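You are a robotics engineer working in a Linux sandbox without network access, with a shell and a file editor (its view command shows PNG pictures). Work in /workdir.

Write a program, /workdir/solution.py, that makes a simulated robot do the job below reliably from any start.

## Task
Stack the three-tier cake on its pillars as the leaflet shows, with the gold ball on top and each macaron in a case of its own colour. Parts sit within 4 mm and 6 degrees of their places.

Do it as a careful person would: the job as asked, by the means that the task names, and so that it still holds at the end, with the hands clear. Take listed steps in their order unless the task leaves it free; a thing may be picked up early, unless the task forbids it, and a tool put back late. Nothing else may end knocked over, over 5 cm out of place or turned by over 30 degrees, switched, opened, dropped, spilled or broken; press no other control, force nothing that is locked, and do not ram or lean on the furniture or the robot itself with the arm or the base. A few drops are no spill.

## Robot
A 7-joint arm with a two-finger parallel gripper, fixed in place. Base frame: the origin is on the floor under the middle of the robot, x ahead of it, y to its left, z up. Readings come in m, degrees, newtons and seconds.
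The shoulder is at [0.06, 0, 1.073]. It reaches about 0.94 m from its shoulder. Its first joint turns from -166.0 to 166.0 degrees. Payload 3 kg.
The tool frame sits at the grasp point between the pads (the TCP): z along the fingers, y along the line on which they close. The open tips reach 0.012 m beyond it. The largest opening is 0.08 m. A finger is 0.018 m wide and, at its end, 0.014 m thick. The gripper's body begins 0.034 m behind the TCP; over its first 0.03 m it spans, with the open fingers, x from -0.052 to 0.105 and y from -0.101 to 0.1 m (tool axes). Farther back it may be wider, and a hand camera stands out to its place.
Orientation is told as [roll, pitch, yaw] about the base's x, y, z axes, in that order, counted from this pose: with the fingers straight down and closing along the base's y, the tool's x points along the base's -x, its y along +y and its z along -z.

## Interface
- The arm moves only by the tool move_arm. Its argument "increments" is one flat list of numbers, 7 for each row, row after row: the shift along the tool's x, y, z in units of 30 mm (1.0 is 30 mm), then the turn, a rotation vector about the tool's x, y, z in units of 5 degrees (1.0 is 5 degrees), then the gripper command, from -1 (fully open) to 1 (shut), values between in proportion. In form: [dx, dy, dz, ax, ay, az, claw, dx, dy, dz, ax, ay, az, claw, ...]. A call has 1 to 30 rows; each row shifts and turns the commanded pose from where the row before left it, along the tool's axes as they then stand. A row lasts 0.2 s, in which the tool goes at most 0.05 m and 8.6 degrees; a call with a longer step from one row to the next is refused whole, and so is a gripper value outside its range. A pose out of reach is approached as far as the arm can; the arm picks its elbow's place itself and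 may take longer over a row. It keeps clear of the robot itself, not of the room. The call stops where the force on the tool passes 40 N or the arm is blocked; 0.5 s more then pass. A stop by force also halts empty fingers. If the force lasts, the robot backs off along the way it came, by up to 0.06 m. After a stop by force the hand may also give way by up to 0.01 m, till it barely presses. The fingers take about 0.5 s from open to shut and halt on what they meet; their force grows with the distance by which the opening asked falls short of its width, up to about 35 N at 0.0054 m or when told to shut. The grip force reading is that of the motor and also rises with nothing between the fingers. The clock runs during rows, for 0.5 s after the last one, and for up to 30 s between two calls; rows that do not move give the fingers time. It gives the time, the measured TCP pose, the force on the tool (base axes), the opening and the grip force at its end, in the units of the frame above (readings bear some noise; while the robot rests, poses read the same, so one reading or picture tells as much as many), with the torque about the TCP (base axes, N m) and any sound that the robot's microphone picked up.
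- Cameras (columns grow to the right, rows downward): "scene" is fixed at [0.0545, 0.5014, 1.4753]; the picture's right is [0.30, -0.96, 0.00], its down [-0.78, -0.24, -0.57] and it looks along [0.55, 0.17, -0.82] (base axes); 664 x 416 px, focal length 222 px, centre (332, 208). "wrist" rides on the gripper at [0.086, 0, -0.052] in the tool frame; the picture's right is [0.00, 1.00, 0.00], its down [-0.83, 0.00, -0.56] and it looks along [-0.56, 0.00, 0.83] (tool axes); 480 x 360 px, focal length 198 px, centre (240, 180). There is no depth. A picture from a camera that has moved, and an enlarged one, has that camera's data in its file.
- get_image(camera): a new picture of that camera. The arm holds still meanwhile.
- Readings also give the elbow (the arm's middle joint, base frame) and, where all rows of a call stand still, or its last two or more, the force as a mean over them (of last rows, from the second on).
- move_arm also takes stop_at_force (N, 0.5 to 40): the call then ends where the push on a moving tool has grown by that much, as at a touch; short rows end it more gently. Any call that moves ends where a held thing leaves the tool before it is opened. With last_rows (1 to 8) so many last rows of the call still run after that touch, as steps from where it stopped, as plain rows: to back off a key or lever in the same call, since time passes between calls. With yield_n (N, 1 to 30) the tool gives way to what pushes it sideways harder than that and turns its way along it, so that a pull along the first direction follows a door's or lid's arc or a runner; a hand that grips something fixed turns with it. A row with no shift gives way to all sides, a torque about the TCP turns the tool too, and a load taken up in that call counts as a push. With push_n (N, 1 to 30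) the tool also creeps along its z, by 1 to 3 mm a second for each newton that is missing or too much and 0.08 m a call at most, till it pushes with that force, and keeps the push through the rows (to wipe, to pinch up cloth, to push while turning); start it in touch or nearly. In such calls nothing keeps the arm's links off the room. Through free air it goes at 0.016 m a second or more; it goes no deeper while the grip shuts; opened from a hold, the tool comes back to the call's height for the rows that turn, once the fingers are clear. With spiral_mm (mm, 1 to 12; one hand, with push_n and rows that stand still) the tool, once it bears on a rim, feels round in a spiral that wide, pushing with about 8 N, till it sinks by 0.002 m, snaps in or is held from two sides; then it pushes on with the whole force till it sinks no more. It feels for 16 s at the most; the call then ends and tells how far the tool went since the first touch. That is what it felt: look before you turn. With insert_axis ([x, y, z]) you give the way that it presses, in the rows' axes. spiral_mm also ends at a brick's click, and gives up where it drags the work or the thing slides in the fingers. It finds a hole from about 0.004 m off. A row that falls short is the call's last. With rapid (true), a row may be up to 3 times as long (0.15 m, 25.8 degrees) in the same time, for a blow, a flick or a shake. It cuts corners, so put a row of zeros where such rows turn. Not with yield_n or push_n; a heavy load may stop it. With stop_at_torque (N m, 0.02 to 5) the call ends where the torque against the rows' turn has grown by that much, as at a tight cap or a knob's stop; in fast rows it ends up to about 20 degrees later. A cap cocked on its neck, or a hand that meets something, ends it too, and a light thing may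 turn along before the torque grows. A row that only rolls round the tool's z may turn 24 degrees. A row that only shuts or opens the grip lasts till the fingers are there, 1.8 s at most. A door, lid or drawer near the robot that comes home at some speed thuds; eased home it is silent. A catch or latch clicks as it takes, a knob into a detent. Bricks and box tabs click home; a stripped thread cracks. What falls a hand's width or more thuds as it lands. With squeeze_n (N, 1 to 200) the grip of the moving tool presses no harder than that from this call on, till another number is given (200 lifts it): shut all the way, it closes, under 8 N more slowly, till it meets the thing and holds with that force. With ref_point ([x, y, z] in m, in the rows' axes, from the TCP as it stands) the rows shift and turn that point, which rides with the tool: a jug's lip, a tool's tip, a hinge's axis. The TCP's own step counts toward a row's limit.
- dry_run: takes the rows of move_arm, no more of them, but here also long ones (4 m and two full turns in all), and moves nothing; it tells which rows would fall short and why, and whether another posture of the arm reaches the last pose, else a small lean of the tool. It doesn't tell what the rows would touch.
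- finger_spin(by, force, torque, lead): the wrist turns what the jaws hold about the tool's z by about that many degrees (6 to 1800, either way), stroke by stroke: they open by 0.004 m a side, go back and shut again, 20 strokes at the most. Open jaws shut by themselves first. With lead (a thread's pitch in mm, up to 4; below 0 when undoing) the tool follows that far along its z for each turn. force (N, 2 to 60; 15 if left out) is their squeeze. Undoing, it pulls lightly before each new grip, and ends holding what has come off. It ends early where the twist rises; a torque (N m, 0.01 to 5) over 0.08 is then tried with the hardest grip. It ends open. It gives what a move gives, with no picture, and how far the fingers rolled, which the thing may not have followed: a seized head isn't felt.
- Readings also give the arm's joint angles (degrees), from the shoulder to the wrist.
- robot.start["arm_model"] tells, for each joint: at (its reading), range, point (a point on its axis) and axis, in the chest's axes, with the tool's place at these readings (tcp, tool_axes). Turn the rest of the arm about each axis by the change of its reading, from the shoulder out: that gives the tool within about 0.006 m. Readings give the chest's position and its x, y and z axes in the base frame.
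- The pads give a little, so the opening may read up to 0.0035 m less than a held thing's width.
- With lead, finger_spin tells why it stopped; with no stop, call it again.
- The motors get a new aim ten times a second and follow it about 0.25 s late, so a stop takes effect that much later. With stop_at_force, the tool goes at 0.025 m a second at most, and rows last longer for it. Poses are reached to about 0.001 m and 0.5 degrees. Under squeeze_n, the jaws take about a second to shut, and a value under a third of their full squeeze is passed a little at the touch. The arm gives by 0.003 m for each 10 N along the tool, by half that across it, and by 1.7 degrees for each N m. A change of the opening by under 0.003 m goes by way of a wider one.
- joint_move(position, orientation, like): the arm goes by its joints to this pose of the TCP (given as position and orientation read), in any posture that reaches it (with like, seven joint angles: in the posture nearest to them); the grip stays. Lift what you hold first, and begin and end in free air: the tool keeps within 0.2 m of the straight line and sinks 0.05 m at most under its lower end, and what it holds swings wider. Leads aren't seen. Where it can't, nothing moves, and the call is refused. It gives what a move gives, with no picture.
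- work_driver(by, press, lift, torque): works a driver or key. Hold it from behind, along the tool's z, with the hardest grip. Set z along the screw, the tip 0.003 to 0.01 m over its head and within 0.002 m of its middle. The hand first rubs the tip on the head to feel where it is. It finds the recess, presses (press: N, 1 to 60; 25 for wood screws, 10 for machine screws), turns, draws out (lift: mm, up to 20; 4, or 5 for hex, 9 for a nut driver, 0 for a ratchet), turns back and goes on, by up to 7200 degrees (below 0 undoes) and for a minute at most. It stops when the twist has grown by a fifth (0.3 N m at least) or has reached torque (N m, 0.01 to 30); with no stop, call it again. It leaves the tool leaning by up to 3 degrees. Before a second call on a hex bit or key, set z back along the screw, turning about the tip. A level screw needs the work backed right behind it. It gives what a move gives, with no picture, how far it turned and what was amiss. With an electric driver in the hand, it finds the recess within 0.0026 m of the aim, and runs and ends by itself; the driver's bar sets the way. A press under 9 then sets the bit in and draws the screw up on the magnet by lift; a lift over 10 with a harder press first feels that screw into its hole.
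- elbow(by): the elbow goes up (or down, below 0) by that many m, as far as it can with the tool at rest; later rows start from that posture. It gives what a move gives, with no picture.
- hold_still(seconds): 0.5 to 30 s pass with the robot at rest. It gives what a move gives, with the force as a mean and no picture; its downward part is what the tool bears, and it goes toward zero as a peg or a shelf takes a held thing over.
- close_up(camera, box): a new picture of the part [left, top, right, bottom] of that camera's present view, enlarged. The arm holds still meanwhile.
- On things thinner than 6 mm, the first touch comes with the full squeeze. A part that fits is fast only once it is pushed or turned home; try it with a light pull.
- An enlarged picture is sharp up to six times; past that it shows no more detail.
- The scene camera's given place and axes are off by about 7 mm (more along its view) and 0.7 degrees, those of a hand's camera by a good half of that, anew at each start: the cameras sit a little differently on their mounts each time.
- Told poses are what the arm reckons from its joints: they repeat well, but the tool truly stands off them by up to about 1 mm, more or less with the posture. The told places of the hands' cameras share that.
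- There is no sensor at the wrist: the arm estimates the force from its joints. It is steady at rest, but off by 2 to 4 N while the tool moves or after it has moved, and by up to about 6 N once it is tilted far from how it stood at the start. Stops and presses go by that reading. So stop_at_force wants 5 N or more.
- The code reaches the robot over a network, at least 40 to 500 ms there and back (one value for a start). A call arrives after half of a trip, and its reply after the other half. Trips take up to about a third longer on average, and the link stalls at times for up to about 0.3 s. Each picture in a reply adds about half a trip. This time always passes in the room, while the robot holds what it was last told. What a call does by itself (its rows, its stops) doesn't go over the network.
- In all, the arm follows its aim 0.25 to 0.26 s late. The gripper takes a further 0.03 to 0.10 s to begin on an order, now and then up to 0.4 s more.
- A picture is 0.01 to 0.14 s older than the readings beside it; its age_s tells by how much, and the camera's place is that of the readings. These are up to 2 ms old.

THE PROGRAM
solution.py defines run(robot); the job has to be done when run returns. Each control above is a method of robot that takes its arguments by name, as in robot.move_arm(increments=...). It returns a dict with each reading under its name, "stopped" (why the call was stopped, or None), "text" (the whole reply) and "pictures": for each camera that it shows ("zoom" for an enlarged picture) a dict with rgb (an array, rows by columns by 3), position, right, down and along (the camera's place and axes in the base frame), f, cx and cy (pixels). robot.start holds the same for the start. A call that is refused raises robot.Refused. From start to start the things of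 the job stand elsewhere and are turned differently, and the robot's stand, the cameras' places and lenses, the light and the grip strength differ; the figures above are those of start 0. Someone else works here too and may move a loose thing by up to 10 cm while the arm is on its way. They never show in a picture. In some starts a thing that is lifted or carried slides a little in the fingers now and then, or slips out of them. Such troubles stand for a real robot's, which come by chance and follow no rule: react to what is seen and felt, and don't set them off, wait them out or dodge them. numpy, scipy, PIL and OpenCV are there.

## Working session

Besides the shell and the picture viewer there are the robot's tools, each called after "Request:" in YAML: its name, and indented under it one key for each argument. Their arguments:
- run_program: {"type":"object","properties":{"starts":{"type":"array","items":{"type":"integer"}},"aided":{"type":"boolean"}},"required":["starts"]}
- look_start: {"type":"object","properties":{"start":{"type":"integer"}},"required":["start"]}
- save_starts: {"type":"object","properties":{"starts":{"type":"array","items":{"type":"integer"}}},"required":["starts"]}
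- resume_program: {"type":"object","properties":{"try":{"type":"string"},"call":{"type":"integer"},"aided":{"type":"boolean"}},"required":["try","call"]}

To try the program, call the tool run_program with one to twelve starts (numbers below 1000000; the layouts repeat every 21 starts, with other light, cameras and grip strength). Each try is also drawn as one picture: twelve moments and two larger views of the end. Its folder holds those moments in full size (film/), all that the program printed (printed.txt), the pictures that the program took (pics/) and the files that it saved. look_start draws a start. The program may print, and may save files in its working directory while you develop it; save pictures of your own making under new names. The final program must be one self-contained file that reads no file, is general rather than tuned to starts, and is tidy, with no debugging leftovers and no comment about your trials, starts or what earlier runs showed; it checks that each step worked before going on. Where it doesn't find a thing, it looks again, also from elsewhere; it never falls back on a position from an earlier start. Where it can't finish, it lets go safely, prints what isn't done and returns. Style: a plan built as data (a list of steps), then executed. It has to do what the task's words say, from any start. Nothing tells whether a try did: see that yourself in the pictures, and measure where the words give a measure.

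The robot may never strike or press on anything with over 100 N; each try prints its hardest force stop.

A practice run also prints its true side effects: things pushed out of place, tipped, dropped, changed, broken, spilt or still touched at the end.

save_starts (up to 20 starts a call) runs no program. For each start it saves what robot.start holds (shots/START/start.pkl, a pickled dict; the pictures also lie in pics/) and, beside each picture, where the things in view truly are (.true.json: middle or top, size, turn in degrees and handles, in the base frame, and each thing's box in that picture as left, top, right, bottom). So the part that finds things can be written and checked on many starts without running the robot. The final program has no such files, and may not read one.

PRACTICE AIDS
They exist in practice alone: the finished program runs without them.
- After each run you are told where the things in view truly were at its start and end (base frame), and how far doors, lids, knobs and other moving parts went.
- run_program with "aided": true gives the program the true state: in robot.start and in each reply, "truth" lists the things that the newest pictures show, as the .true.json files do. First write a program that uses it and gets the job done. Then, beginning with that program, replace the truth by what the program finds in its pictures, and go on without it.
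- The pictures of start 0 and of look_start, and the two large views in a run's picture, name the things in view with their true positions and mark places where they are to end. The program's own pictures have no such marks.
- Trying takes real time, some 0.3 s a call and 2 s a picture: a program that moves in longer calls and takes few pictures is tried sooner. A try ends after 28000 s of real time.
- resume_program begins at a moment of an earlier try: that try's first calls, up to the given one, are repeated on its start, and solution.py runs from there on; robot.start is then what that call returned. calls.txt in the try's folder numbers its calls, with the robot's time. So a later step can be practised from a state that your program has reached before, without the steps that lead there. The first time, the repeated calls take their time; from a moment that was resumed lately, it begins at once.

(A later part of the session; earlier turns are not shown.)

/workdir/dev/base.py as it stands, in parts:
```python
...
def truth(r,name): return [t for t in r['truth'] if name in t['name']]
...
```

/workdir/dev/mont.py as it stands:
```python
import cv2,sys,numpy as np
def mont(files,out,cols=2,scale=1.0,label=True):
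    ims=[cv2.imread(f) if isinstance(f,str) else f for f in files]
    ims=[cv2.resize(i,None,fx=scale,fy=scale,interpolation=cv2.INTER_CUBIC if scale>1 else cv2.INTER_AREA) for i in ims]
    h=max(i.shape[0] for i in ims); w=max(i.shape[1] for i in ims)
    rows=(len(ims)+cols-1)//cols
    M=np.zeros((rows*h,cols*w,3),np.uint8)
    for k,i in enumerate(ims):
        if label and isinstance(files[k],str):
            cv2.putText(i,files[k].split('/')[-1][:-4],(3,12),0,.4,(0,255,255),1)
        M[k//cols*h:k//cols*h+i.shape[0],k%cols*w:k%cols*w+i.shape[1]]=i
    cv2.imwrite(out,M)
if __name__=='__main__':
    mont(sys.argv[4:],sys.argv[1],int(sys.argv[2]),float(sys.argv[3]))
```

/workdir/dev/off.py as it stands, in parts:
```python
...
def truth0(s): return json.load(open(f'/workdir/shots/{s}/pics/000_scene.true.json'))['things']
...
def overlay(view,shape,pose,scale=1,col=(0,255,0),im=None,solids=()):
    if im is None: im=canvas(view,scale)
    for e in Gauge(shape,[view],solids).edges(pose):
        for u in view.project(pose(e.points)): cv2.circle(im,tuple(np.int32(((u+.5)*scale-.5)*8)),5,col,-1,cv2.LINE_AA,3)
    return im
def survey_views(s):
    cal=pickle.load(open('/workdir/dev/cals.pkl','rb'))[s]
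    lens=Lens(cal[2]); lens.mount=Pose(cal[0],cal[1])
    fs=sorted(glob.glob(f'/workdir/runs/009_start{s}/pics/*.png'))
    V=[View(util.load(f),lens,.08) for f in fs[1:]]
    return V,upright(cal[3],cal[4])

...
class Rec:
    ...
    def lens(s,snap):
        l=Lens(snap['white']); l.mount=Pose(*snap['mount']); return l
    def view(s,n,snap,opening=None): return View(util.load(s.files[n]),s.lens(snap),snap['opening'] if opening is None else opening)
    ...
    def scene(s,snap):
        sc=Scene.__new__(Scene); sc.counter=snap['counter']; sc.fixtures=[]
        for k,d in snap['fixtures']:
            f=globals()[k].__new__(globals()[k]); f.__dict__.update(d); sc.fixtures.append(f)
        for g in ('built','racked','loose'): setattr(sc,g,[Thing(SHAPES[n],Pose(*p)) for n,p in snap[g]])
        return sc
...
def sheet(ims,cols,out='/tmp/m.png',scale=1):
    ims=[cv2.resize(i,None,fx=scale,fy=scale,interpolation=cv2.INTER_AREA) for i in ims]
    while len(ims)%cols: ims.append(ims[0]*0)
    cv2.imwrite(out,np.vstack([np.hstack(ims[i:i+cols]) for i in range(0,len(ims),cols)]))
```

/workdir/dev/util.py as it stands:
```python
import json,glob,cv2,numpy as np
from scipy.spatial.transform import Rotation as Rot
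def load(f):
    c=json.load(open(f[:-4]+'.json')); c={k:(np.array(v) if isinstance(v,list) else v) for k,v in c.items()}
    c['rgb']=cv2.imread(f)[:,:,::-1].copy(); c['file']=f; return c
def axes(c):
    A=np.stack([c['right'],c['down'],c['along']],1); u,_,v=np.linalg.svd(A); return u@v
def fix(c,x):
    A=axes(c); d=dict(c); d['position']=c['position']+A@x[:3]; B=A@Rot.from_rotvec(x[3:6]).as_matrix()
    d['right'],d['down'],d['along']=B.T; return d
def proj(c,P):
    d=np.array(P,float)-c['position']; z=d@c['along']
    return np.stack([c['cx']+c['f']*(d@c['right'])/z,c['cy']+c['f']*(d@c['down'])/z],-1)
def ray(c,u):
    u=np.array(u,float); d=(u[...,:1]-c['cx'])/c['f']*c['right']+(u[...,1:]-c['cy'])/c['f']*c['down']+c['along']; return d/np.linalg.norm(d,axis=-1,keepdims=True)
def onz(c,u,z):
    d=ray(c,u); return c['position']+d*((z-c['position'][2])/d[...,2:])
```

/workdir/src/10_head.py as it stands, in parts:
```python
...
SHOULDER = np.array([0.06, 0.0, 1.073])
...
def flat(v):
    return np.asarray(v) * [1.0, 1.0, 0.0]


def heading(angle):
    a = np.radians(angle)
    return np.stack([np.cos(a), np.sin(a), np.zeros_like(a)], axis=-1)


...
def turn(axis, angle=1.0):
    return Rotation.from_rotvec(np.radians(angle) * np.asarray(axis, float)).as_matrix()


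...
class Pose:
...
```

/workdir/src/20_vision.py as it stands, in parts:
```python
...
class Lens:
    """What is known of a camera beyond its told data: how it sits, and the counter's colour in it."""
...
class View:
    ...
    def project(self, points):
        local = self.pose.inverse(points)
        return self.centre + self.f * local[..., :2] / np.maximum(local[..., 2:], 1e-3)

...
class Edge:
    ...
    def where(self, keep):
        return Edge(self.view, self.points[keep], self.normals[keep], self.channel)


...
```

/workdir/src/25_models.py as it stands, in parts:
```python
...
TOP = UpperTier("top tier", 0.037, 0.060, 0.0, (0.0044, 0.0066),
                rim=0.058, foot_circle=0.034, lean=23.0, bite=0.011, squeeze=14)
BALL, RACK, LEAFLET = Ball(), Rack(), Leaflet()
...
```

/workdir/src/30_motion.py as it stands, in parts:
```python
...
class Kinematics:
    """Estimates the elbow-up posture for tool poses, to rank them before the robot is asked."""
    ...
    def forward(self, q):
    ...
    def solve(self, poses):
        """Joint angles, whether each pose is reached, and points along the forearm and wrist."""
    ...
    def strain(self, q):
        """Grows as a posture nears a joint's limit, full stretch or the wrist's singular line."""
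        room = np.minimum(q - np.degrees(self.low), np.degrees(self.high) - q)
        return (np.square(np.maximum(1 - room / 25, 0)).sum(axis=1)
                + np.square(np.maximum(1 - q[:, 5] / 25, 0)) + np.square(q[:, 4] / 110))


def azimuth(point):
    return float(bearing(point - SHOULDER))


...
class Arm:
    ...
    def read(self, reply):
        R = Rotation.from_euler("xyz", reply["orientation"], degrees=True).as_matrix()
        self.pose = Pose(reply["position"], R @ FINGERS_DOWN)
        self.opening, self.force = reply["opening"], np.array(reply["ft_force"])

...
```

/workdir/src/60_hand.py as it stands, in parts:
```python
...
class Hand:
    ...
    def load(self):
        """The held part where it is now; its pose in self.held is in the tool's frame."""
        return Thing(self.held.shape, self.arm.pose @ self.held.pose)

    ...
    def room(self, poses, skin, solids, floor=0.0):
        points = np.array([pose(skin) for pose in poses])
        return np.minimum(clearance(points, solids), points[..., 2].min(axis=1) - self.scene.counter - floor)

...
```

View /workdir/start0/pics/000_scene.png

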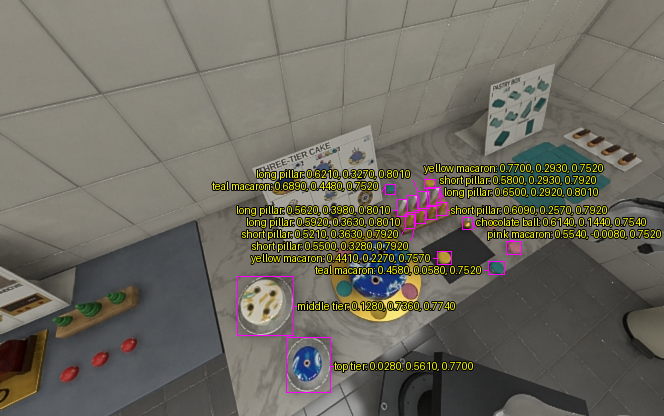

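```bash
cd /workdir && for s in 0 8 3; do echo "#### $s"; sed -n '/== gold ball/,$p' runs/015_start$s/log.txt | cut -c1-210 | head -34; done
```

```text
#### 0
[580 p147] == gold ball into the top tier
[584 p149] remeasure gold ball True [0.99, 0.98] err [-1.2  0.6 -2.3] tilt 76.5/70 (0.1)
[584 p149] choose_grips 5 [594.4 154.2 761.2] r 0.56 twist 142 lean 16 (0.3)
[588 p150] remeasure gold ball True [0.98, 0.98] err [-1.2  0.5 -1.7] tilt 71.0/70 (0.1)
[595 p151] measure_held [0.97, 0.97] open 30.8 g13.4 in hand [ 0.1 -0.1  4.9] axis [-62.4   0.2] err [-1.   0.3  0.1] tilt 73.4/70 (0.1)
[598 p152] measure_held [0.73, 0.75] open 30.8 g13.6 in hand [ 0.1 -0.3  4.7] axis [-65.7   0. ] err [0.9 1.2 1.1] tilt 3.1/3 (0.2)
[599 p153] track 0.9 moved [-0.5  0.  -0.7] 0.1 (0.1)
[602 p153]    stopped: stopped in row 5: the force on the tool changed by as much as was asked; the commanded pose now lies on the ro [-0.9, 0.9, -1.3]
[602 p153] lower False off [-0.8 -0.6 40.4] F [-0.9  0.9 -1.3] hand [ 327.9  440.6 1060. ] r 0.52 twist 164 lean 66 (0.0)
[604 p154] measure_held [0.7, 0.65] open 30.4 g13.3 in hand [-2.1 -0.4  6.4] axis [-65.8  -0.1] err [-0.3  0.   1.9] tilt 0.3/12 (0.2)
[605 p155] track 0.92 moved [-0.1  0.3 -0.6] 0.0 (0.1)
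[608 p155]    stopped: stopped in row 5: the force on the tool changed by as much as was asked; the commanded pose now lies on the ro [0.4, 2.0, -1.6]
[608 p155] lower False off [ 0.2 -0.  40.5] F [ 0.4  2.  -1.6] hand [ 331.1  442.5 1058.9] r 0.52 twist 165 lean 66 (0.0)
[610 p156] measure_held [0.67, 0.68] open 30.4 g13.4 in hand [-3.3 -0.5  7. ] axis [-64.4  -0.5] err [-0.2  0.3  2.3] tilt 1.5/16 (0.2)
[611 p157] track 0.94 moved [-0.7  0.1 -0.4] -0.1 (0.1)
[614 p157]    stopped: stopped in row 6: the force on the tool changed by as much as was asked; the commanded pose now lies on the ro [0.8, 1.4, 0.2]
[614 p157] lower False off [ 0.4  0.4 38.9] F [0.8 1.4 0.2] hand [ 333.8  444.  1056.7] r 0.52 twist 165 lean 65 (0.0)
[616 p158] measure_held [0.7, 0.73] open 30.4 g13.5 in hand [-3.3 -0.8  7. ] axis [-58.4  -0.6] err [0.7 1.1 1.3] tilt 6.4/25 (0.2)
[617 p159] track 0.95 moved [-0.6  0.3 -0.4] -0.0 (0.1)
[622 p159] lower True off [0.3 0.7 1.3] F [0.1 2.4 3.7] hand [ 332.7  445.7 1019.9] r 0.52 twist 166 lean 59 (0.0)
[627 p159] let_go [0.317, 0.432, 1.012] t73 (0.0)
[634 p162] check TROUBLE Trouble it doesn't sit right
[634 p162] TROUBLE Trouble it doesn't sit right
[637 p162] == gold ball into the top tier
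[641 p164] remeasure gold ball True [1.0, 1.0] err [ 10.5  14.9 -15.6] tilt 10.4/73 (0.1)
[641 p164] choose_grips 6 [ 330.9  444.  1021. ] r 0.52 twist 78 lean 10 (0.3)
[645 p165] remeasure gold ball True [0.8, 0.73] err [  9.8  16.9 -12.7] tilt 18.4/73 (0.1)
[652 p166] measure_held [0.73, 0.64] open 30.4 g12.7 in hand [-3.3 -0.5  9.7] axis [16.1  0.6] err [  5.4  19.5 -10.7] tilt 34.6/72 (0.2)
[655 p167] measure_held [0.6, 0.61] open 30.4 g13.2 in hand [-3.8 -0.4 10.1] axis [12.2  1.6] err [ 14.4  12.6 -14.3] tilt 3.8/69 (0.2)
[656 p168] track 0.96 moved [-0.4  2.1 -0.9] -0.0 (0.1)
[661 p168] lower True off [ 0.1 -0.2 -1. ] F [ 0.4  0.7 -0.9] hand [ 326.1  439.2 1027. ] r 0.51 twist 77 lean 12 (0.0)
[666 p168] let_go [0.311, 0.427, 1.01] t70 (0.0)
[673 p171] check TROUBLE Trouble it doesn't sit right
[673 p171] TROUBLE Trouble it doesn't sit right
#### 8
[618 p156] == gold ball into the top tier
[622 p158] remeasure gold ball True [1.0, 1.0] err [ 0.1  0.1 -2.1] tilt 79.3/76 (0.1)
[622 p158] choose_grips 3 [729.9 386.2 757.6] r 0.77 twist 93 lean 9 (0.2)
[626 p159] remeasure gold ball True [0.99, 0.96] err [ 0.5  0.3 -0.7] tilt 75.6/76 (0.2)
[633 p160] measure_held [0.98, 0.99] open 30.6 g15.4 in hand [ 0.  -0.6  4.6] axis [-57.4  -1.9] err [-1.3  1.8 -4.5] tilt 63.1/76 (0.1)
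[636 p161] measure_held [0.71, 0.7] open 30.6 g15.1 in hand [0.1 1.2 4.3] axis [-75.9  -0.4] err [1.6 0.4 1.2] tilt 18.1/12 (0.2)
[637 p162] track 0.9 moved [-0.6 -0.  -0.1] -0.4 (0.1)
[640 p162]    stopped: stopped in row 5: the force on the tool changed by as much as was asked; the commanded pose now lies on the ro [1.8, -2.9, -0.8]
[640 p162] lower False off [-0.5  0.7 40.5] F [ 1.8 -2.9 -0.8] hand [ 328.6  441.6 1059.8] r 0.52 twist 168 lean 76 (0.0)
[642 p163] measure_held [0.78, 0.81] open 30.6 g15.6 in hand [-3.3  1.   6.2] axis [-83.7   0.2] err [2.3 0.7 3.8] tilt 7.4/8 (0.2)
[643 p164] track 0.81 moved [-0.1  0.9 -0.1] 0.0 (0.1)
[646 p164]    stopped: stopped in row 5: the force on the tool changed by as much as was asked; the commanded pose now lies on the ro [2.0, -1.4, 0.3]
[646 p164] lower False off [ 0.4 -0.2 41.3] F [ 2.  -1.4  0.3] hand [ 331.3  443.9 1056.8] r 0.52 twist 167 lean 84 (0.0)
[648 p165] measure_held [0.82, 0.8] open 30.6 g15.3 in hand [-3.2  1.   6.5] axis [-83.4  -0.1] err [3.1 2.5 2.7] tilt 1.1/19 (0.2)
[649 p166] track 0.87 moved [-1.2  0.1 -0. ] -0.1 (0.1)
[652 p166]    stopped: stopped in row 5: the force on the tool changed by as much as was asked; the commanded pose now lies on the ro [3.0, -0.6, 0.0]
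[652 p166] lower False off [-0.5 -0.1 40. ] F [ 3.  -0.6  0. ] hand [ 332.   443.3 1055.7] r 0.52 twist 168 lean 84 (0.0)
[654 p167] measure_held [0.82, 0.81] open 30.6 g15.0 in hand [-3.3  1.1  6.4] axis [-81.2  -0.1] err [3.7 2.4 2.5] tilt 2.4/22 (0.2)
[655 p168] track 0.86 moved [-1.2  0.1  0.1] 0.0 (0.1)
[658 p168]    stopped: stopped in row 6: the force on the tool changed by as much as was asked; the commanded pose now lies on the ro [2.0, -3.6, -0.8]
[658 p168] lower False off [ 0.8  0.2 38.4] F [ 2.  -3.6 -0.8] hand [ 331.7  445.6 1054.4] r 0.52 twist 167 lean 81 (0.0)
[660 p169] measure_held [0.8, 0.81] open 30.6 g14.9 in hand [-3.5  1.   6.2] axis [-76.6  -0.1] err [4.1 3.7 1.9] tilt 5.2/31 (0.2)
[661 p170] track 0.88 moved [ 0.3  1.5 -0.1] -0.0 (0.1)
[666 p170] lower True off [-1.1  0.1  1.4] F [ 2.1 -2.1  3.8] hand [ 330.1  446.6 1017.4] r 0.52 twist 166 lean 77 (0.0)
[671 p170] let_go [0.314, 0.432, 1.011] t73 (0.0)
[678 p173] check TROUBLE Trouble it doesn't sit right
[678 p173] TROUBLE Trouble it doesn't sit right
[681 p173] == gold ball into the top tier
[685 p175] remeasure gold ball True [1.0, 0.98] err [ 13.6  11.  -15.1] tilt 7.0/73 (0.1)
[685 p175] choose_grips 6 [ 326.2  444.6 1020.8] r 0.52 twist 71 lean 3 (0.3)
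[689 p176] remeasure gold ball True [0.63, 0.73] err [ 13.9  15.  -11.7] tilt 5.6/73 (0.1)
[696 p177] measure_held [0.51, 0.54] open 30.6 g15.1 in hand [-1.8 -0.3 10.3] axis [-4.4  2.3] err [ 13.2  16.7 -12.3] tilt 11.3/71 (0.2)
[699 p178] measure_held [0.61, 0.64] open 30.6 g14.6 in hand [-2.7 -0.2 11.1] axis [1.2 0.2] err [ 11.1  15.6 -15.9] tilt 6.7/77 (0.2)
[700 p179] track 0.94 moved [ 0.9  1.9 -0. ] -0.1 (0.1)
#### 3
[598 p149] == gold ball into the top tier
[605 p152] remeasure gold ball True [0.99, 0.99] err [ 0.8  1.2 -3.5] tilt 78.2/76 (0.1)
[605 p152] choose_grips 0  (0.3)
[605 p152] reach_for TROUBLE NoWay there is no clear way to the next pose
[605 p152] TROUBLE NoWay there is no clear way to the next pose
[608 p152] == gold ball into the top tier
[612 p154] remeasure gold ball True [0.99, 0.99] err [ 0.7  1.1 -3.4] tilt 78.3/76 (0.1)
[612 p154] choose_grips 0  (0.2)
[612 p154] reach_for TROUBLE NoWay there is no clear way to the next pose
[612 p154] TROUBLE NoWay there is no clear way to the next pose
[615 p154] == gold ball into the top tier
[619 p156] remeasure gold ball True [0.99, 0.99] err [ 0.8  1.3 -3.8] tilt 78.3/76 (0.1)
[619 p156] choose_grips 0  (0.3)
[619 p156] reach_for TROUBLE NoWay there is no clear way to the next pose
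[619 p156] TROUBLE NoWay there is no clear way to the next pose
[622 p156] end real 1808 cpu 101
```

View /workdir/runs/015_start0/film.png

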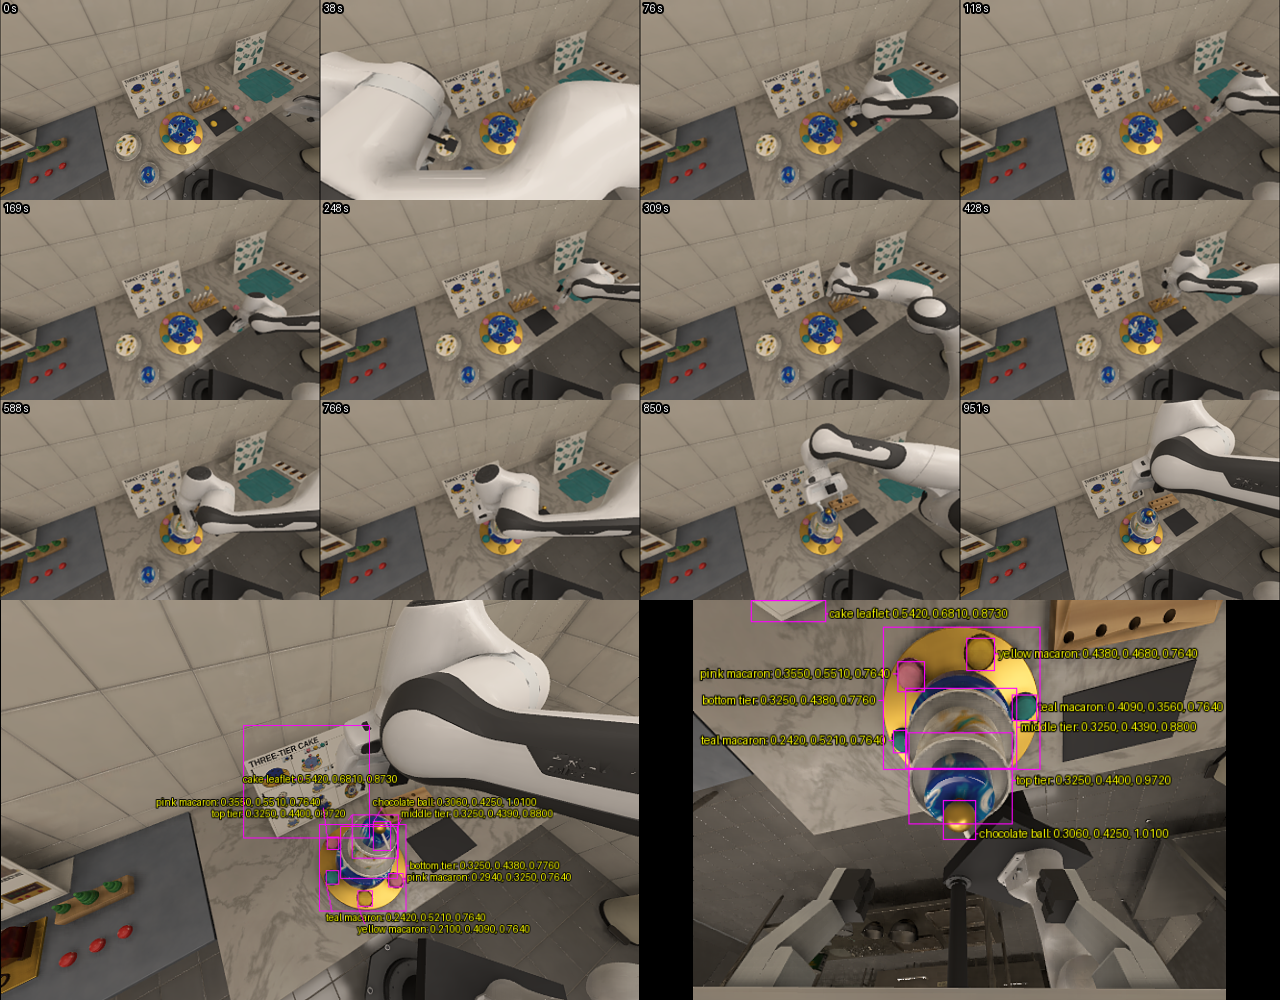

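```bash
cd /workdir && cat > /tmp/a.py <<'E'
exec(open('/workdir/dev/off.py').read())
ims=[]
for d,ns in (('runs/015_start0',(151,152,153,154)),('runs/015_start8',(160,161,162,163))):
    R=Rec(d)
    for n in ns:
        it=[i for i in R.items if i['name'] in('measure_held','track') and i.get('after',{}).get('pic')==n][0]
        v=R.view(n,it['after']); h=it['after']
        pose=Pose(*h['pose'])@Pose(*h['held'][0][1])
        im=overlay(v,BALL,pose)
        if it['name']=='track': overlay(v,TOP,Pose(*it['result'][1]),im=im,col=(0,0,255))
        ims.append(im)
        print(n,[t for t in R.truth[n] if 'ball' in t['name'] or 'top' in t['name']])
sheet(ims,4,scale=.8)
E
python3 /tmp/a.py | cut -c1-420
```

```text
151 [{'name': 'top tier', 'centre': [0.325, 0.438, 0.972], 'size': [0.116, 0.116, 0.06], 'yaw': -45.0, 'tilt': 0, 'foot_top_z': [0.942, 1.002]}, {'name': 'chocolate ball', 'centre': [0.615, 0.146, 0.798], 'size': [0.032, 0.032, 0.072], 'yaw': -108.0, 'tilt': 70, 'foot_top_z': [0.768, 0.828]}]
152 [{'name': 'top tier', 'centre': [0.325, 0.438, 0.972], 'size': [0.116, 0.116, 0.06], 'yaw': -45.0, 'tilt': 0, 'foot_top_z': [0.942, 1.002]}, {'name': 'chocolate ball', 'centre': [0.324, 0.438, 1.059], 'size': [0.032, 0.032, 0.072], 'yaw': -30.0, 'tilt': 3, 'foot_top_z': [1.022, 1.096]}]
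153 [{'name': 'top tier', 'centre': [0.325, 0.438, 0.972], 'size': [0.116, 0.116, 0.06], 'yaw': -45.0, 'tilt': 0, 'foot_top_z': [0.942, 1.002]}, {'name': 'chocolate ball', 'centre': [0.325, 0.438, 1.059], 'size': [0.032, 0.032, 0.072], 'yaw': -30.0, 'tilt': 3, 'foot_top_z': [1.022, 1.096]}]
154 [{'name': 'top tier', 'centre': [0.325, 0.438, 0.972], 'size': [0.116, 0.116, 0.06], 'yaw': -45.0, 'tilt': 0, 'foot_top_z': [0.942, 1.002]}, {'name': 'chocolate ball', 'centre': [0.324, 0.437, 1.059], 'size': [0.032, 0.032, 0.072], 'yaw': -30.0, 'tilt': 12, 'foot_top_z': [1.02, 1.098]}]
160 [{'name': 'top tier', 'centre': [0.326, 0.438, 0.972], 'size': [0.116, 0.116, 0.06], 'yaw': -45.0, 'tilt': 0, 'foot_top_z': [0.942, 1.002]}, {'name': 'chocolate ball', 'centre': [0.742, 0.369, 0.796], 'size': [0.032, 0.032, 0.072], 'yaw': -149.0, 'tilt': 76, 'foot_top_z': [0.771, 0.821]}]
161 [{'name': 'top tier', 'centre': [0.326, 0.438, 0.972], 'size': [0.116, 0.116, 0.06], 'yaw': -45.0, 'tilt': 0, 'foot_top_z': [0.942, 1.002]}, {'name': 'chocolate ball', 'centre': [0.331, 0.442, 1.06], 'size': [0.032, 0.032, 0.072], 'yaw': -44.0, 'tilt': 12, 'foot_top_z': [1.021, 1.098]}]
162 [{'name': 'top tier', 'centre': [0.326, 0.438, 0.972], 'size': [0.116, 0.116, 0.06], 'yaw': -45.0, 'tilt': 0, 'foot_top_z': [0.942, 1.002]}, {'name': 'chocolate ball', 'centre': [0.331, 0.442, 1.06], 'size': [0.032, 0.032, 0.072], 'yaw': -44.0, 'tilt': 12, 'foot_top_z': [1.021, 1.099]}]
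163 [{'name': 'top tier', 'centre': [0.326, 0.438, 0.972], 'size': [0.116, 0.116, 0.06], 'yaw': -45.0, 'tilt': 0, 'foot_top_z': [0.942, 1.002]}, {'name': 'chocolate ball', 'centre': [0.324, 0.437, 1.059], 'size': [0.032, 0.032, 0.072], 'yaw': -44.0, 'tilt': 8, 'foot_top_z': [1.021, 1.097]}]
```

View /tmp/m.png

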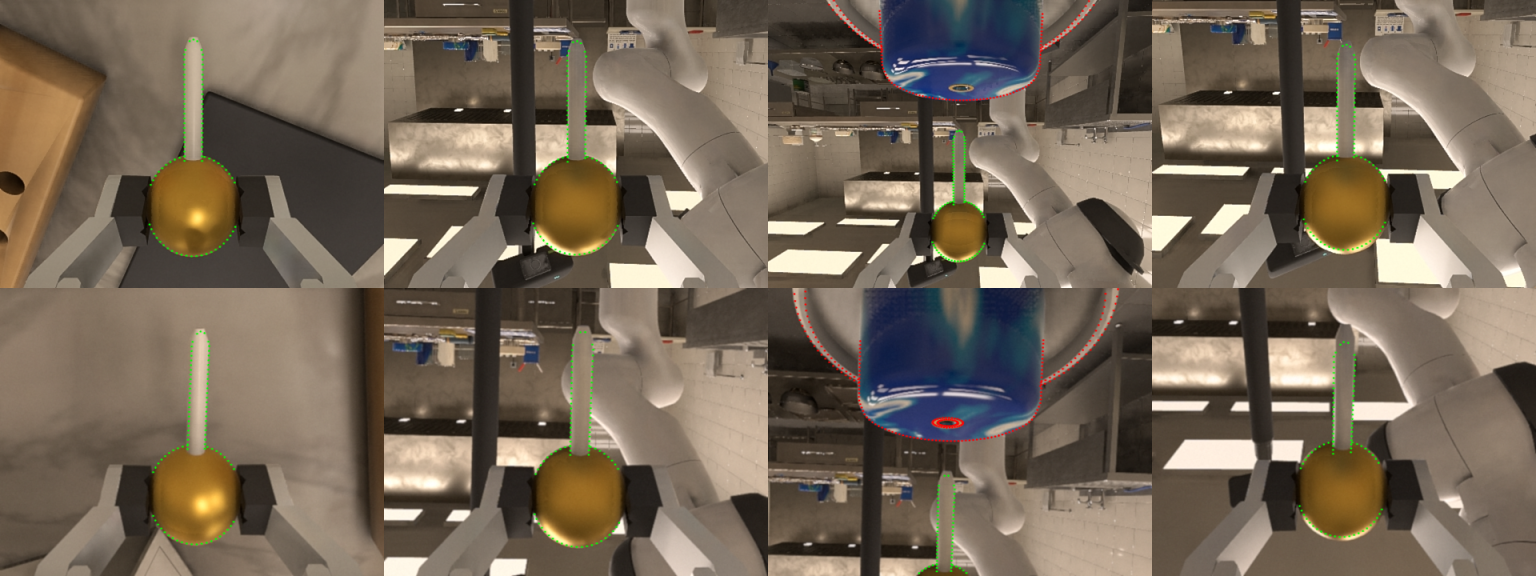

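```bash
cd /workdir && ls shots; cat > /tmp/a.py <<'E'
exec(open('/workdir/dev/off.py').read())
ims=[]
for s in range(10):
    V,cake=survey_views(s)
    T=truth0(s)
    st=pickle.load(open(f'shots/{s}/start.pkl','rb'))
    print(s,cake.p,round(cake.yaw,1),[(t['name'][:3],np.round((np.array(t['centre'])-cake.p)@turn(Z,-45),3)[:2].tolist(),t['yaw']) for t in T if t['name'] in('middle tier','top tier')], (SHOULDER-cake.p)@turn(Z,-45), len(V))
    v=View(st['pictures']['scene'],V[0].lens.__class__(V[0].lens.white))
    ticks=np.arange(-.75,.75,.003); ty=np.arange(.45,-.55,-.003)
    P=np.dstack([*np.meshgrid(ticks,ty),np.zeros((len(ty),len(ticks)))])@turn(Z,-45).T+cake.p
    im=cv2.remap(v.rgb,np.float32(v.project(P)),None,cv2.INTER_LINEAR)
    ims.append(np.uint8(im[:,:,::-1]))
sheet(ims,3)
E
python3 /tmp/a.py | cut -c1-420
```

```text
0
1
2
3
4
5
6
7
8
9
0 [0.3251 0.4385 0.741 ] -0.2 [('mid', [-0.35, 0.071], -84.0), ('top', [-0.297, -0.123], -46.0)] [ 0.1226 -0.4975  0.332 ] 15
1 [0.3604 0.4751 0.7406] 0.3 [('mid', [-0.26, 0.077], -134.0), ('top', [-0.376, -0.089], 35.0)] [ 0.1236 -0.5484  0.3324] 15Traceback (most recent call last):
  File "/tmp/a.py", line 4, in <module>
    V,cake=survey_views(s)
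           ~~~~~~~~~~~~^^^
  File "<string>", line 14, in survey_views
KeyError: 2
```

View /tmp/m.png

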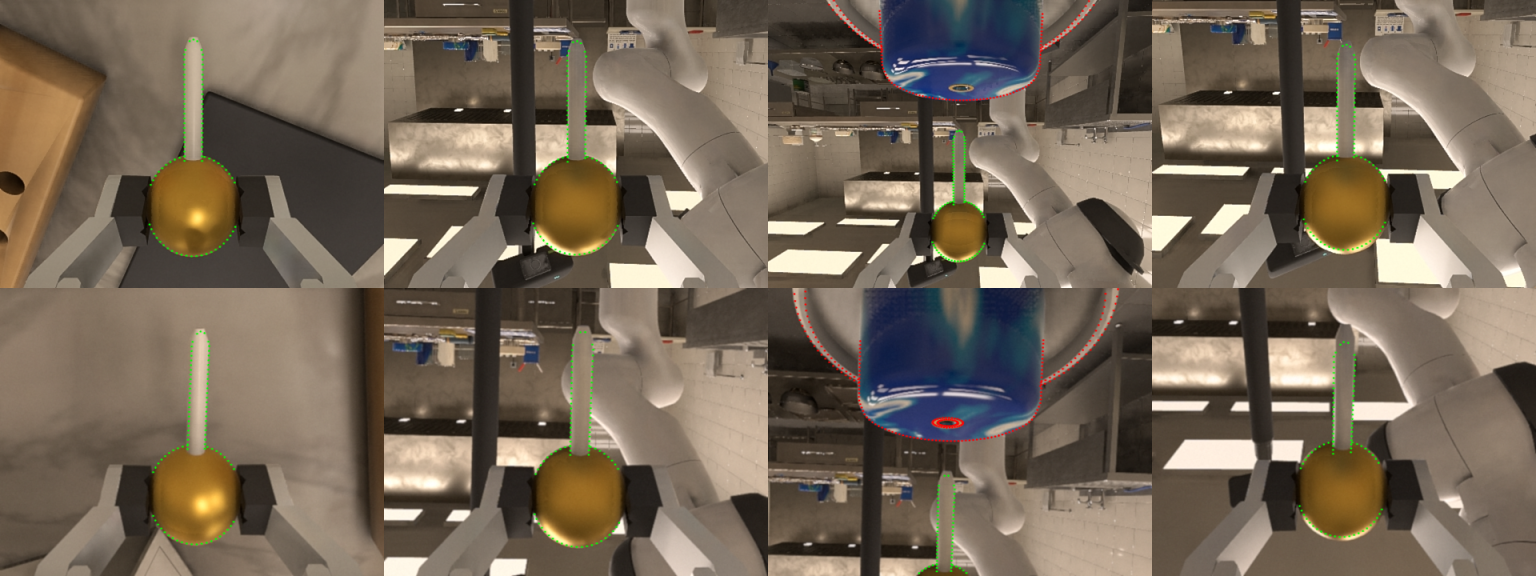

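```bash
cd /workdir && cat > /tmp/a.py <<'E'
exec(open('/workdir/dev/off.py').read())
ims=[]
for s in range(10):
    R=Rec(f'runs/012_start{s}'); it=[i for i in R.items if i['name']=='survey'][0]; sc=R.scene(it['after']); cake=sc.cake
    T=truth0(s)
    st=pickle.load(open(f'shots/{s}/start.pkl','rb'))
    print(s,cake.p,round(cake.yaw,1),[(t['name'][:3],np.round((np.array(t['centre'])-cake.p)@turn(Z,-45),3)[:2].tolist(),t['yaw']) for t in T if t['name'] in('middle tier','top tier')], (SHOULDER-cake.p)@turn(Z,-45))
    v=View(st['pictures']['scene'],Lens([1,1,1]))
    ticks=np.arange(-.75,.75,.003); ty=np.arange(.4,-.6,-.003)
    P=np.dstack([*np.meshgrid(ticks,ty),np.zeros((len(ty),len(ticks)))])@turn(Z,-45).T+cake.p
    im=cv2.remap(v.rgb,np.float32(v.project(P)),None,cv2.INTER_LINEAR)
    ims.append(np.uint8(im[:,:,::-1]))
sheet(ims,3)
E
python3 /tmp/a.py | cut -c1-420
```

```text
0 [0.3251 0.4386 0.7403] 0.1 [('mid', [-0.35, 0.071], -84.0), ('top', [-0.297, -0.123], -46.0)] [ 0.1227 -0.4976  0.3327]
1 [0.3603 0.475  0.7409] -0.3 [('mid', [-0.26, 0.077], -134.0), ('top', [-0.376, -0.089], 35.0)] [ 0.1235 -0.5482  0.3321]
2 [0.254  0.5094 0.7401] 0.3 [('mid', [-0.283, 0.056], -140.0), ('top', [-0.255, -0.13], -64.0)] [ 0.223  -0.4974  0.3329]
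3 [0.5024 0.3328 0.7396] 0.0 [('mid', [-0.271, 0.057], -59.0), ('top', [-0.297, -0.127], -130.0)] [-0.0775 -0.5481  0.3334]
4 [0.4329 0.4035 0.7408] -0.4 [('mid', [-0.334, 0.075], -46.0), ('top', [-0.364, -0.106], 83.0)] [ 0.0217 -0.549   0.3322]
5 [0.326  0.439  0.7409] 0.3 [('mid', [-0.331, 0.066], -39.0), ('top', [-0.332, -0.121], 12.0)] [ 0.1223 -0.4985  0.3321]
6 [0.4323 0.4022 0.7396] -0.3 [('mid', [-0.26, 0.067], -43.0), ('top', [-0.355, -0.106], 151.0)] [ 0.0211 -0.5477  0.3334]
7 [0.4307 0.4028 0.7412] -0.3 [('mid', [-0.305, 0.082], 49.0), ('top', [-0.282, -0.102], -18.0)] [ 0.0227 -0.547   0.3318]
8 [0.326  0.4385 0.7408] 0.6 [('mid', [-0.343, 0.083], 133.0), ('top', [-0.298, -0.091], -58.0)] [ 0.122  -0.4981  0.3322]
9 [0.3253 0.5104 0.7414] 0.1 [('mid', [-0.296, 0.08], -176.0), ('top', [-0.249, -0.135], 45.0)] [ 0.1733 -0.5485  0.3316]
```

View /tmp/m.png

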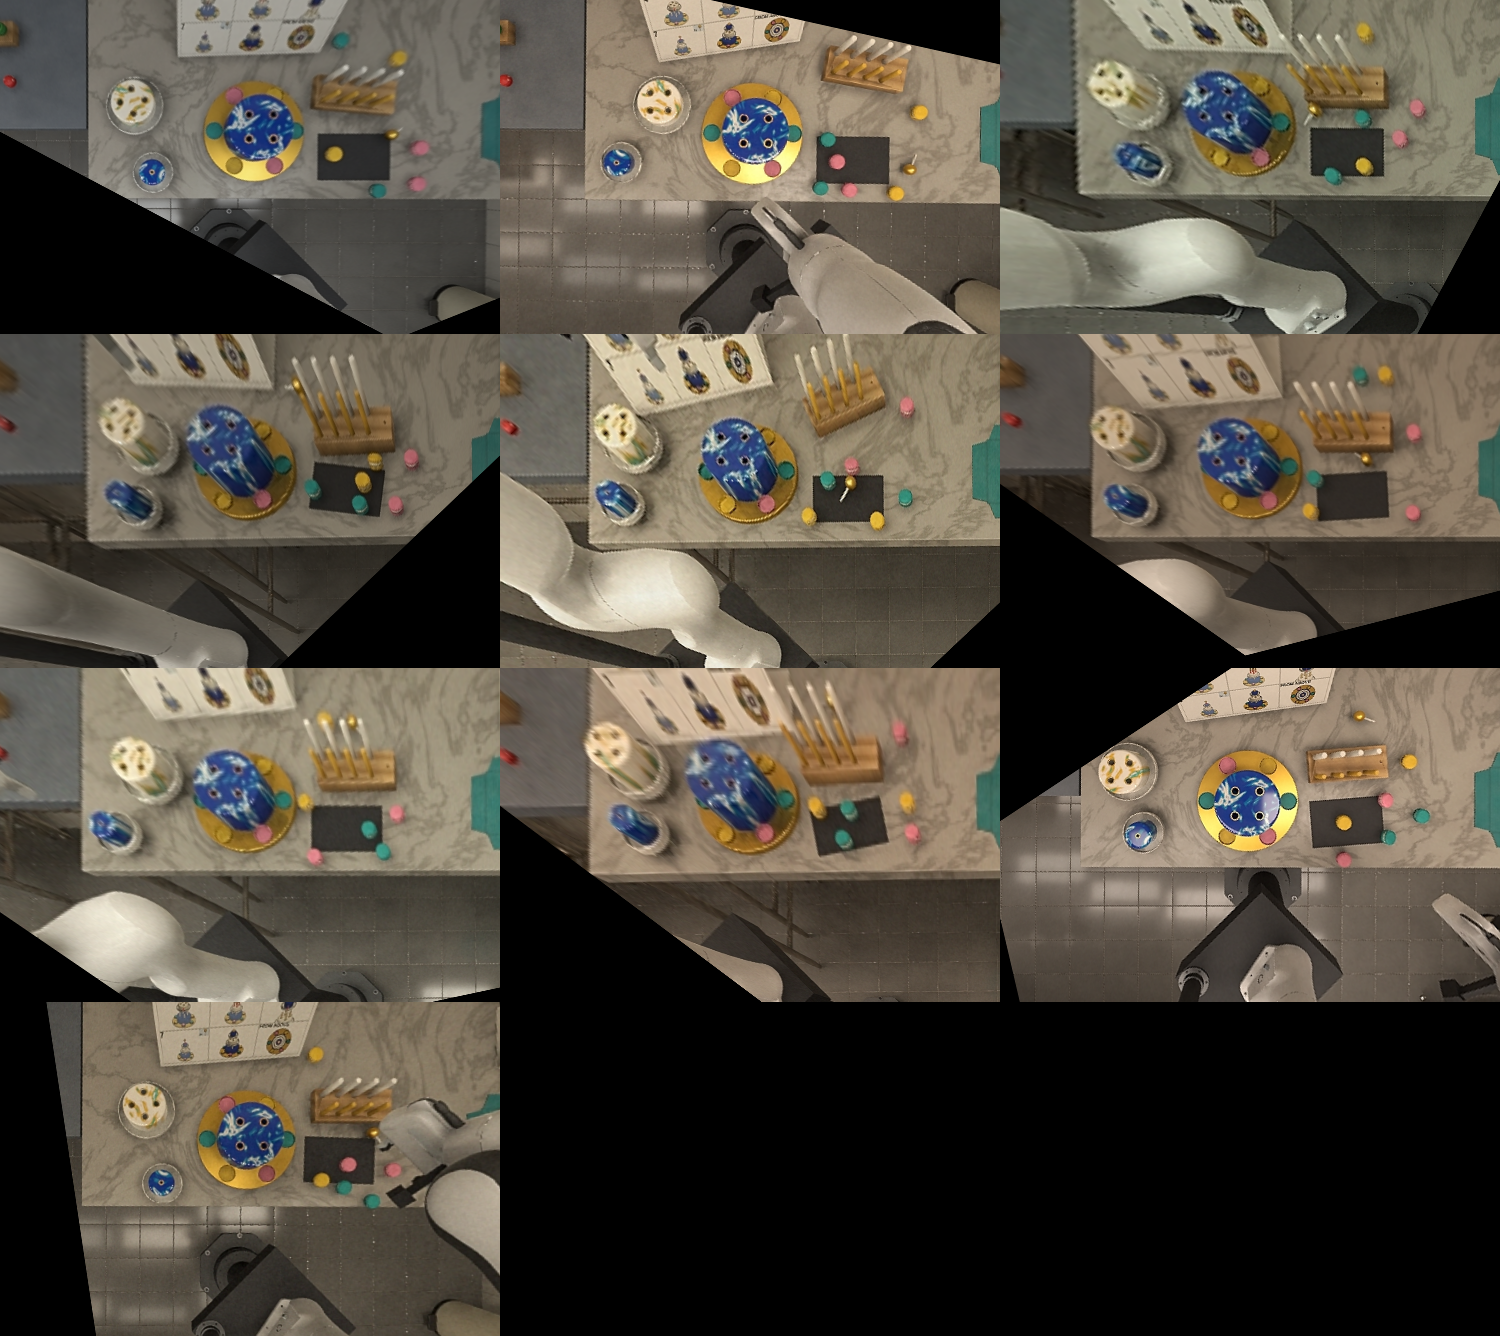

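```bash
cd /workdir && cat > /tmp/a.py <<'E'
exec(open('/workdir/dev/off.py').read())
st=pickle.load(open('shots/0/start.pkl','rb')); K=Kinematics(st)
print(st['arm_model']['range'], st['arm_model']['at'])
np.set_printoptions(precision=0,suppress=True)
def level(p,direction,side):
    z=-heading(direction); y=side*Z
    return Pose(p,np.column_stack([np.cross(y,z),y,z]))
for su,sv in ((-.08,-.55),(.02,-.55),(.12,-.55),(.12,-.5),(.22,-.5),(.17,-.55),(-.08,-.5)):
    cake=flat(SHOULDER)-turn(Z,-45)@[su,sv,0]+.74*Z
    print('stand',su,sv)
    for side in (1,-1):
        out=[]
        for u in (-.42,-.34,-.26,-.2):
            c=cake+turn(Z,-45)@[u,-.147,0]
            P=[level(c+.0755*heading(d-45)+.022*Z,d-45,side) for d in (250,270,290)]
            q,ok,links=K.solve(P); s=K.strain(q)
            out.append(f'{u}:'+'/'.join(f'{x:.1f}' if o else '--' for x,o in zip(s,ok)))
        qp=q[1]
        for d in (150,210,270,330):
            P=[level(cake+.0755*heading(d-45)+z*Z,d-45,side) for z in (.128,.17)]
            q,ok,links=K.solve(P); s=K.strain(q)
            out.append(f'P{d}:'+(f'{s.max():.1f}' if ok.all() else '--'))
            if d==210: q2=q[0]
        print('  ',side,' '.join(out),qp,q2)
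E
python3 /tmp/a.py | cut -c1-420
```

```text
[[-164.0, 164.0], [-99.0, 99.0], [-164.0, 164.0], [6.0, 174.0], [-164.0, 164.0], [-33.0, 179.0], [-209.0, 119.0]] [-4.19, -26.96, -0.87, 151.25, -0.46, 55.72, -4.65]
stand -0.08 -0.55
   1 -0.42:1.3/1.7/-- -0.34:1.4/--/-- -0.26:0.9/--/-- -0.2:--/--/-- P150:0.1 P210:0.7 P270:-- P330:0.4 [124.  67.   6. 168.  62. -27. 113.] [ 115.   45.  -48.  133.  -80.   59. -106.]
   -1 -0.42:1.3/--/-- -0.34:1.4/1.9/-- -0.26:0.9/2.1/-- -0.2:1.2/--/-- P150:0.1 P210:0.7 P270:-- P330:-- [158.  93. -16. 144.  97. -27. -32.] [116.  46. -49. 133. -79.  58.  74.]
stand 0.02 -0.55
   1 -0.42:--/--/-- -0.34:1.3/--/-- -0.26:1.4/--/-- -0.2:1.4/--/-- P150:1.3 P210:0.5 P270:-- P330:0.5 [158.  93. -24. 141.  98. -27. 113.] [ 125.   49.  -48.  127.  -65.   63. -116.]
   -1 -0.42:--/--/-- -0.34:1.3/--/-- -0.26:1.4/--/-- -0.2:1.4/2.0/-- P150:1.3 P210:0.5 P270:-- P330:-- [ 146.   52.  -28.  148. -103.   71.  110.] [125.  49. -48. 127. -65.  63.  64.]
stand 0.12 -0.55
   1 -0.42:1.1/--/-- -0.34:--/--/-- -0.26:--/--/-- -0.2:1.3/--/-- P150:-- P210:0.4 P270:-- P330:0.8 [158.  93. -34. 117. 116. -27. 102.] [ 122.   49.  -37.  115.  -60.   75. -122.]
   -1 -0.42:1.1/--/-- -0.34:--/--/-- -0.26:--/--/-- -0.2:1.3/--/-- P150:-- P210:0.4 P270:-- P330:-- [158.  57. -37. 136. -93.  60.  98.] [122.  49. -37. 115. -60.  75.  58.]
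stand 0.12 -0.5
   1 -0.42:1.3/--/-- -0.34:--/--/-- -0.26:1.3/1.6/-- -0.2:1.3/1.6/-- P150:-- P210:0.4 P270:-- P330:0.9 [158.  52. -29. 139. -89.  67. -84.] [ 121.   43.  -31.  121.  -62.   80. -117.]
   -1 -0.42:1.3/--/-- -0.34:--/--/-- -0.26:1.3/--/-- -0.2:1.3/1.8/-- P150:-- P210:0.4 P270:-- P330:-- [158.  52. -29. 139. -89.  67.  96.] [121.  43. -31. 121. -62.  80.  63.]
stand 0.22 -0.5
   1 -0.42:--/--/-- -0.34:1.2/--/-- -0.26:--/--/-- -0.2:--/--/-- P150:-- P210:0.3 P270:-- P330:1.2 [158.  56. -31. 125. -83.  66. -96.] [ 128.   52.  -33.  106.  -51.   85. -126.]
   -1 -0.42:--/--/-- -0.34:1.2/--/-- -0.26:--/--/-- -0.2:--/1.6/2.4 P150:-- P210:0.3 P270:1.9 P330:-- [158.  56. -31. 125. -83.  66.  84.] [128.  52. -33. 106. -51.  85.  54.]
stand 0.17 -0.55
   1 -0.42:1.0/--/-- -0.34:1.3/--/-- -0.26:--/--/-- -0.2:--/--/-- P150:-- P210:0.3 P270:-- P330:0.9 [158.  58. -37. 130. -89.  59. -89.] [ 125.   53.  -38.  108.  -54.   77. -126.]
   -1 -0.42:1.0/--/-- -0.34:1.3/--/-- -0.26:--/--/-- -0.2:--/--/-- P150:-- P210:0.3 P270:2.5 P330:-- [158.  59. -37. 130. -89.  59.  91.] [125.  53. -38. 108. -54.  77.  54.]
stand -0.08 -0.5
   1 -0.42:1.3/1.6/-- -0.34:1.4/--/-- -0.26:0.6/--/-- -0.2:0.9/--/-- P150:0.1 P210:0.7 P270:-- P330:0.4 [140.  74.   6. 168.  70. -27. 113.] [  90.   30.  -20.  141.  -90.   80. -101.]
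   -1 -0.42:1.3/--/2.8 -0.34:1.4/1.4/-- -0.26:0.8/1.9/-- -0.2:1.3/--/-- P150:0.1 P210:0.8 P270:-- P330:-- [ 42. -93. 158. 167.  -1.   6.  70.] [ 90.  29. -20. 141. -91.  80.  79.]
```

```bash
cd /workdir && cat > /tmp/a.py <<'E'
exec(open('/workdir/dev/off.py').read())
st=pickle.load(open('shots/0/start.pkl','rb')); K=Kinematics(st)
np.set_printoptions(precision=0,suppress=True)
def level(p,direction,side):
    z=-heading(direction); y=side*Z
    return Pose(p,np.column_stack([np.cross(y,z),y,z]))
rng=np.random.default_rng(0)
def best(pose,n=150):
    q=np.radians(np.array([azimuth(pose.p)+20,45,-20,125,-70,60,0])+rng.normal(size=(n,7))*[25,15,35,15,25,20,100])
    q=np.clip(q,K.low,K.high)
    for _ in range(40):
        p,R,points,axes=K.forward(q)
        error=np.hstack([pose.p-p,.3*Rotation.from_matrix(pose.R@R.transpose(0,2,1)).as_rotvec()])
        J=np.concatenate([np.cross(axes,p[:,None]-points),.3*axes],axis=2)
        gain=np.linalg.solve(J.transpose(0,2,1)@J+4e-4*np.eye(6),error[...,None])
        q=np.clip(q+np.clip((J@gain)[...,0],-.3,.3),K.low,K.high)
    ok=np.linalg.norm(error,axis=1)<.002
    q=np.degrees(q); room=np.minimum(q-np.degrees(K.low),np.degrees(K.high)-q).min(axis=1)+6
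    ok&=(q[:,4]<0)&(points[:,3,2]>1.0)
    if not ok.any(): return None,None,None
    k=np.argmax(np.where(ok,room,-99)); return room[k],q[k],points[k]
for su,sv in ((-.08,-.55),(.02,-.55),(.12,-.5),(.22,-.5),(.17,-.55)):
    cake=flat(SHOULDER)-turn(Z,-45)@[su,sv,0]+.74*Z
    print('stand',su,sv)
    for side in (1,-1):
        out=[]
        for u in (-.42,-.32,-.22):
            c=cake+turn(Z,-45)@[u,-.155,0]
            r=[best(level(c+.0755*heading(d-45)+.022*Z,d-45,side)) for d in (225,240,255,270)]
            out.append(f'{u}:'+'/'.join(f'{x[0]:.0f}' if x[0] else '--' for x in r))
        print('  ',side,' '.join(out),r[1][1],r[1][2][3:6].ravel()*1e3 if r[1][0] else '')
E
python3 /tmp/a.py | cut -c1-420
```

```text
stand -0.08 -0.55
   1 -0.42:39/46/50/39 -0.32:47/46/36/27 -0.22:44/33/25/19 [102.  45.   4. 141. -90.  93. -85.] [  -4.  274. 1239.  -35.  313.  850.  -35.  313.  850.]
   -1 -0.42:39/44/40/36 -0.32:43/35/33/25 -0.22:36/31/23/15 [  51.   64.   43.  143. -116.  131.   88.] [ 211.  277. 1158.  -32.  302.  850.  -32.  302.  850.]
stand 0.02 -0.55
   1 -0.42:26/37/44/49 -0.32:39/46/49/39 -0.22:47/46/36/27 [ 94.  50.  18. 128. -90. 104. -94.] [  13.  290. 1217. -102.  370.  850. -102.  370.  850.]
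   -1 -0.42:26/37/44/44 -0.32:39/44/40/36 -0.22:43/36/33/25 [  68.   62.   41.  128. -106.  125.   83.] [ 126.  306. 1164. -101.  366.  849. -101.  366.  849.]
stand 0.12 -0.5
   1 -0.42:--/23/35/42 -0.32:28/38/44/49 -0.22:41/46/48/37 [ 118.   53.    6.  114.  -75.   99. -102.] [ -88.  263. 1199. -205.  393.  848. -205.  393.  848.]
   -1 -0.42:--/23/35/42 -0.32:28/38/44/43 -0.22:41/42/36/35 [122.  52.   2. 114. -73.  96.  77.] [-102.  253. 1201. -204.  392.  848. -204.  392.  848.]
stand 0.22 -0.5
   1 -0.42:--/--/17/32 -0.32:--/23/35/42 -0.22:28/38/44/49 [ 126.   61.    1.   93.  -71.  100. -114.] [-126.  256. 1153. -271.  448.  842. -271.  448.  842.]
   -1 -0.42:--/--/17/32 -0.32:--/23/35/42 -0.22:28/38/44/42 [126.  61.   1.  93. -71. 100.  66.] [-126.  256. 1153. -271.  448.  843. -271.  448.  843.]
stand 0.17 -0.55
   1 -0.42:--/--/27/37 -0.32:14/30/40/46 -0.22:34/42/48/46 [ 121.   57.   -1.  102.  -76.   95. -110.] [ -97.  268. 1175. -202.  453.  845. -202.  453.  845.]
   -1 -0.42:--/--/27/37 -0.32:14/30/40/45 -0.22:34/42/43/41 [121.  57.  -1. 102. -75.  95.  70.] [ -98.  267. 1175. -202.  453.  845. -202.  453.  845.]
```

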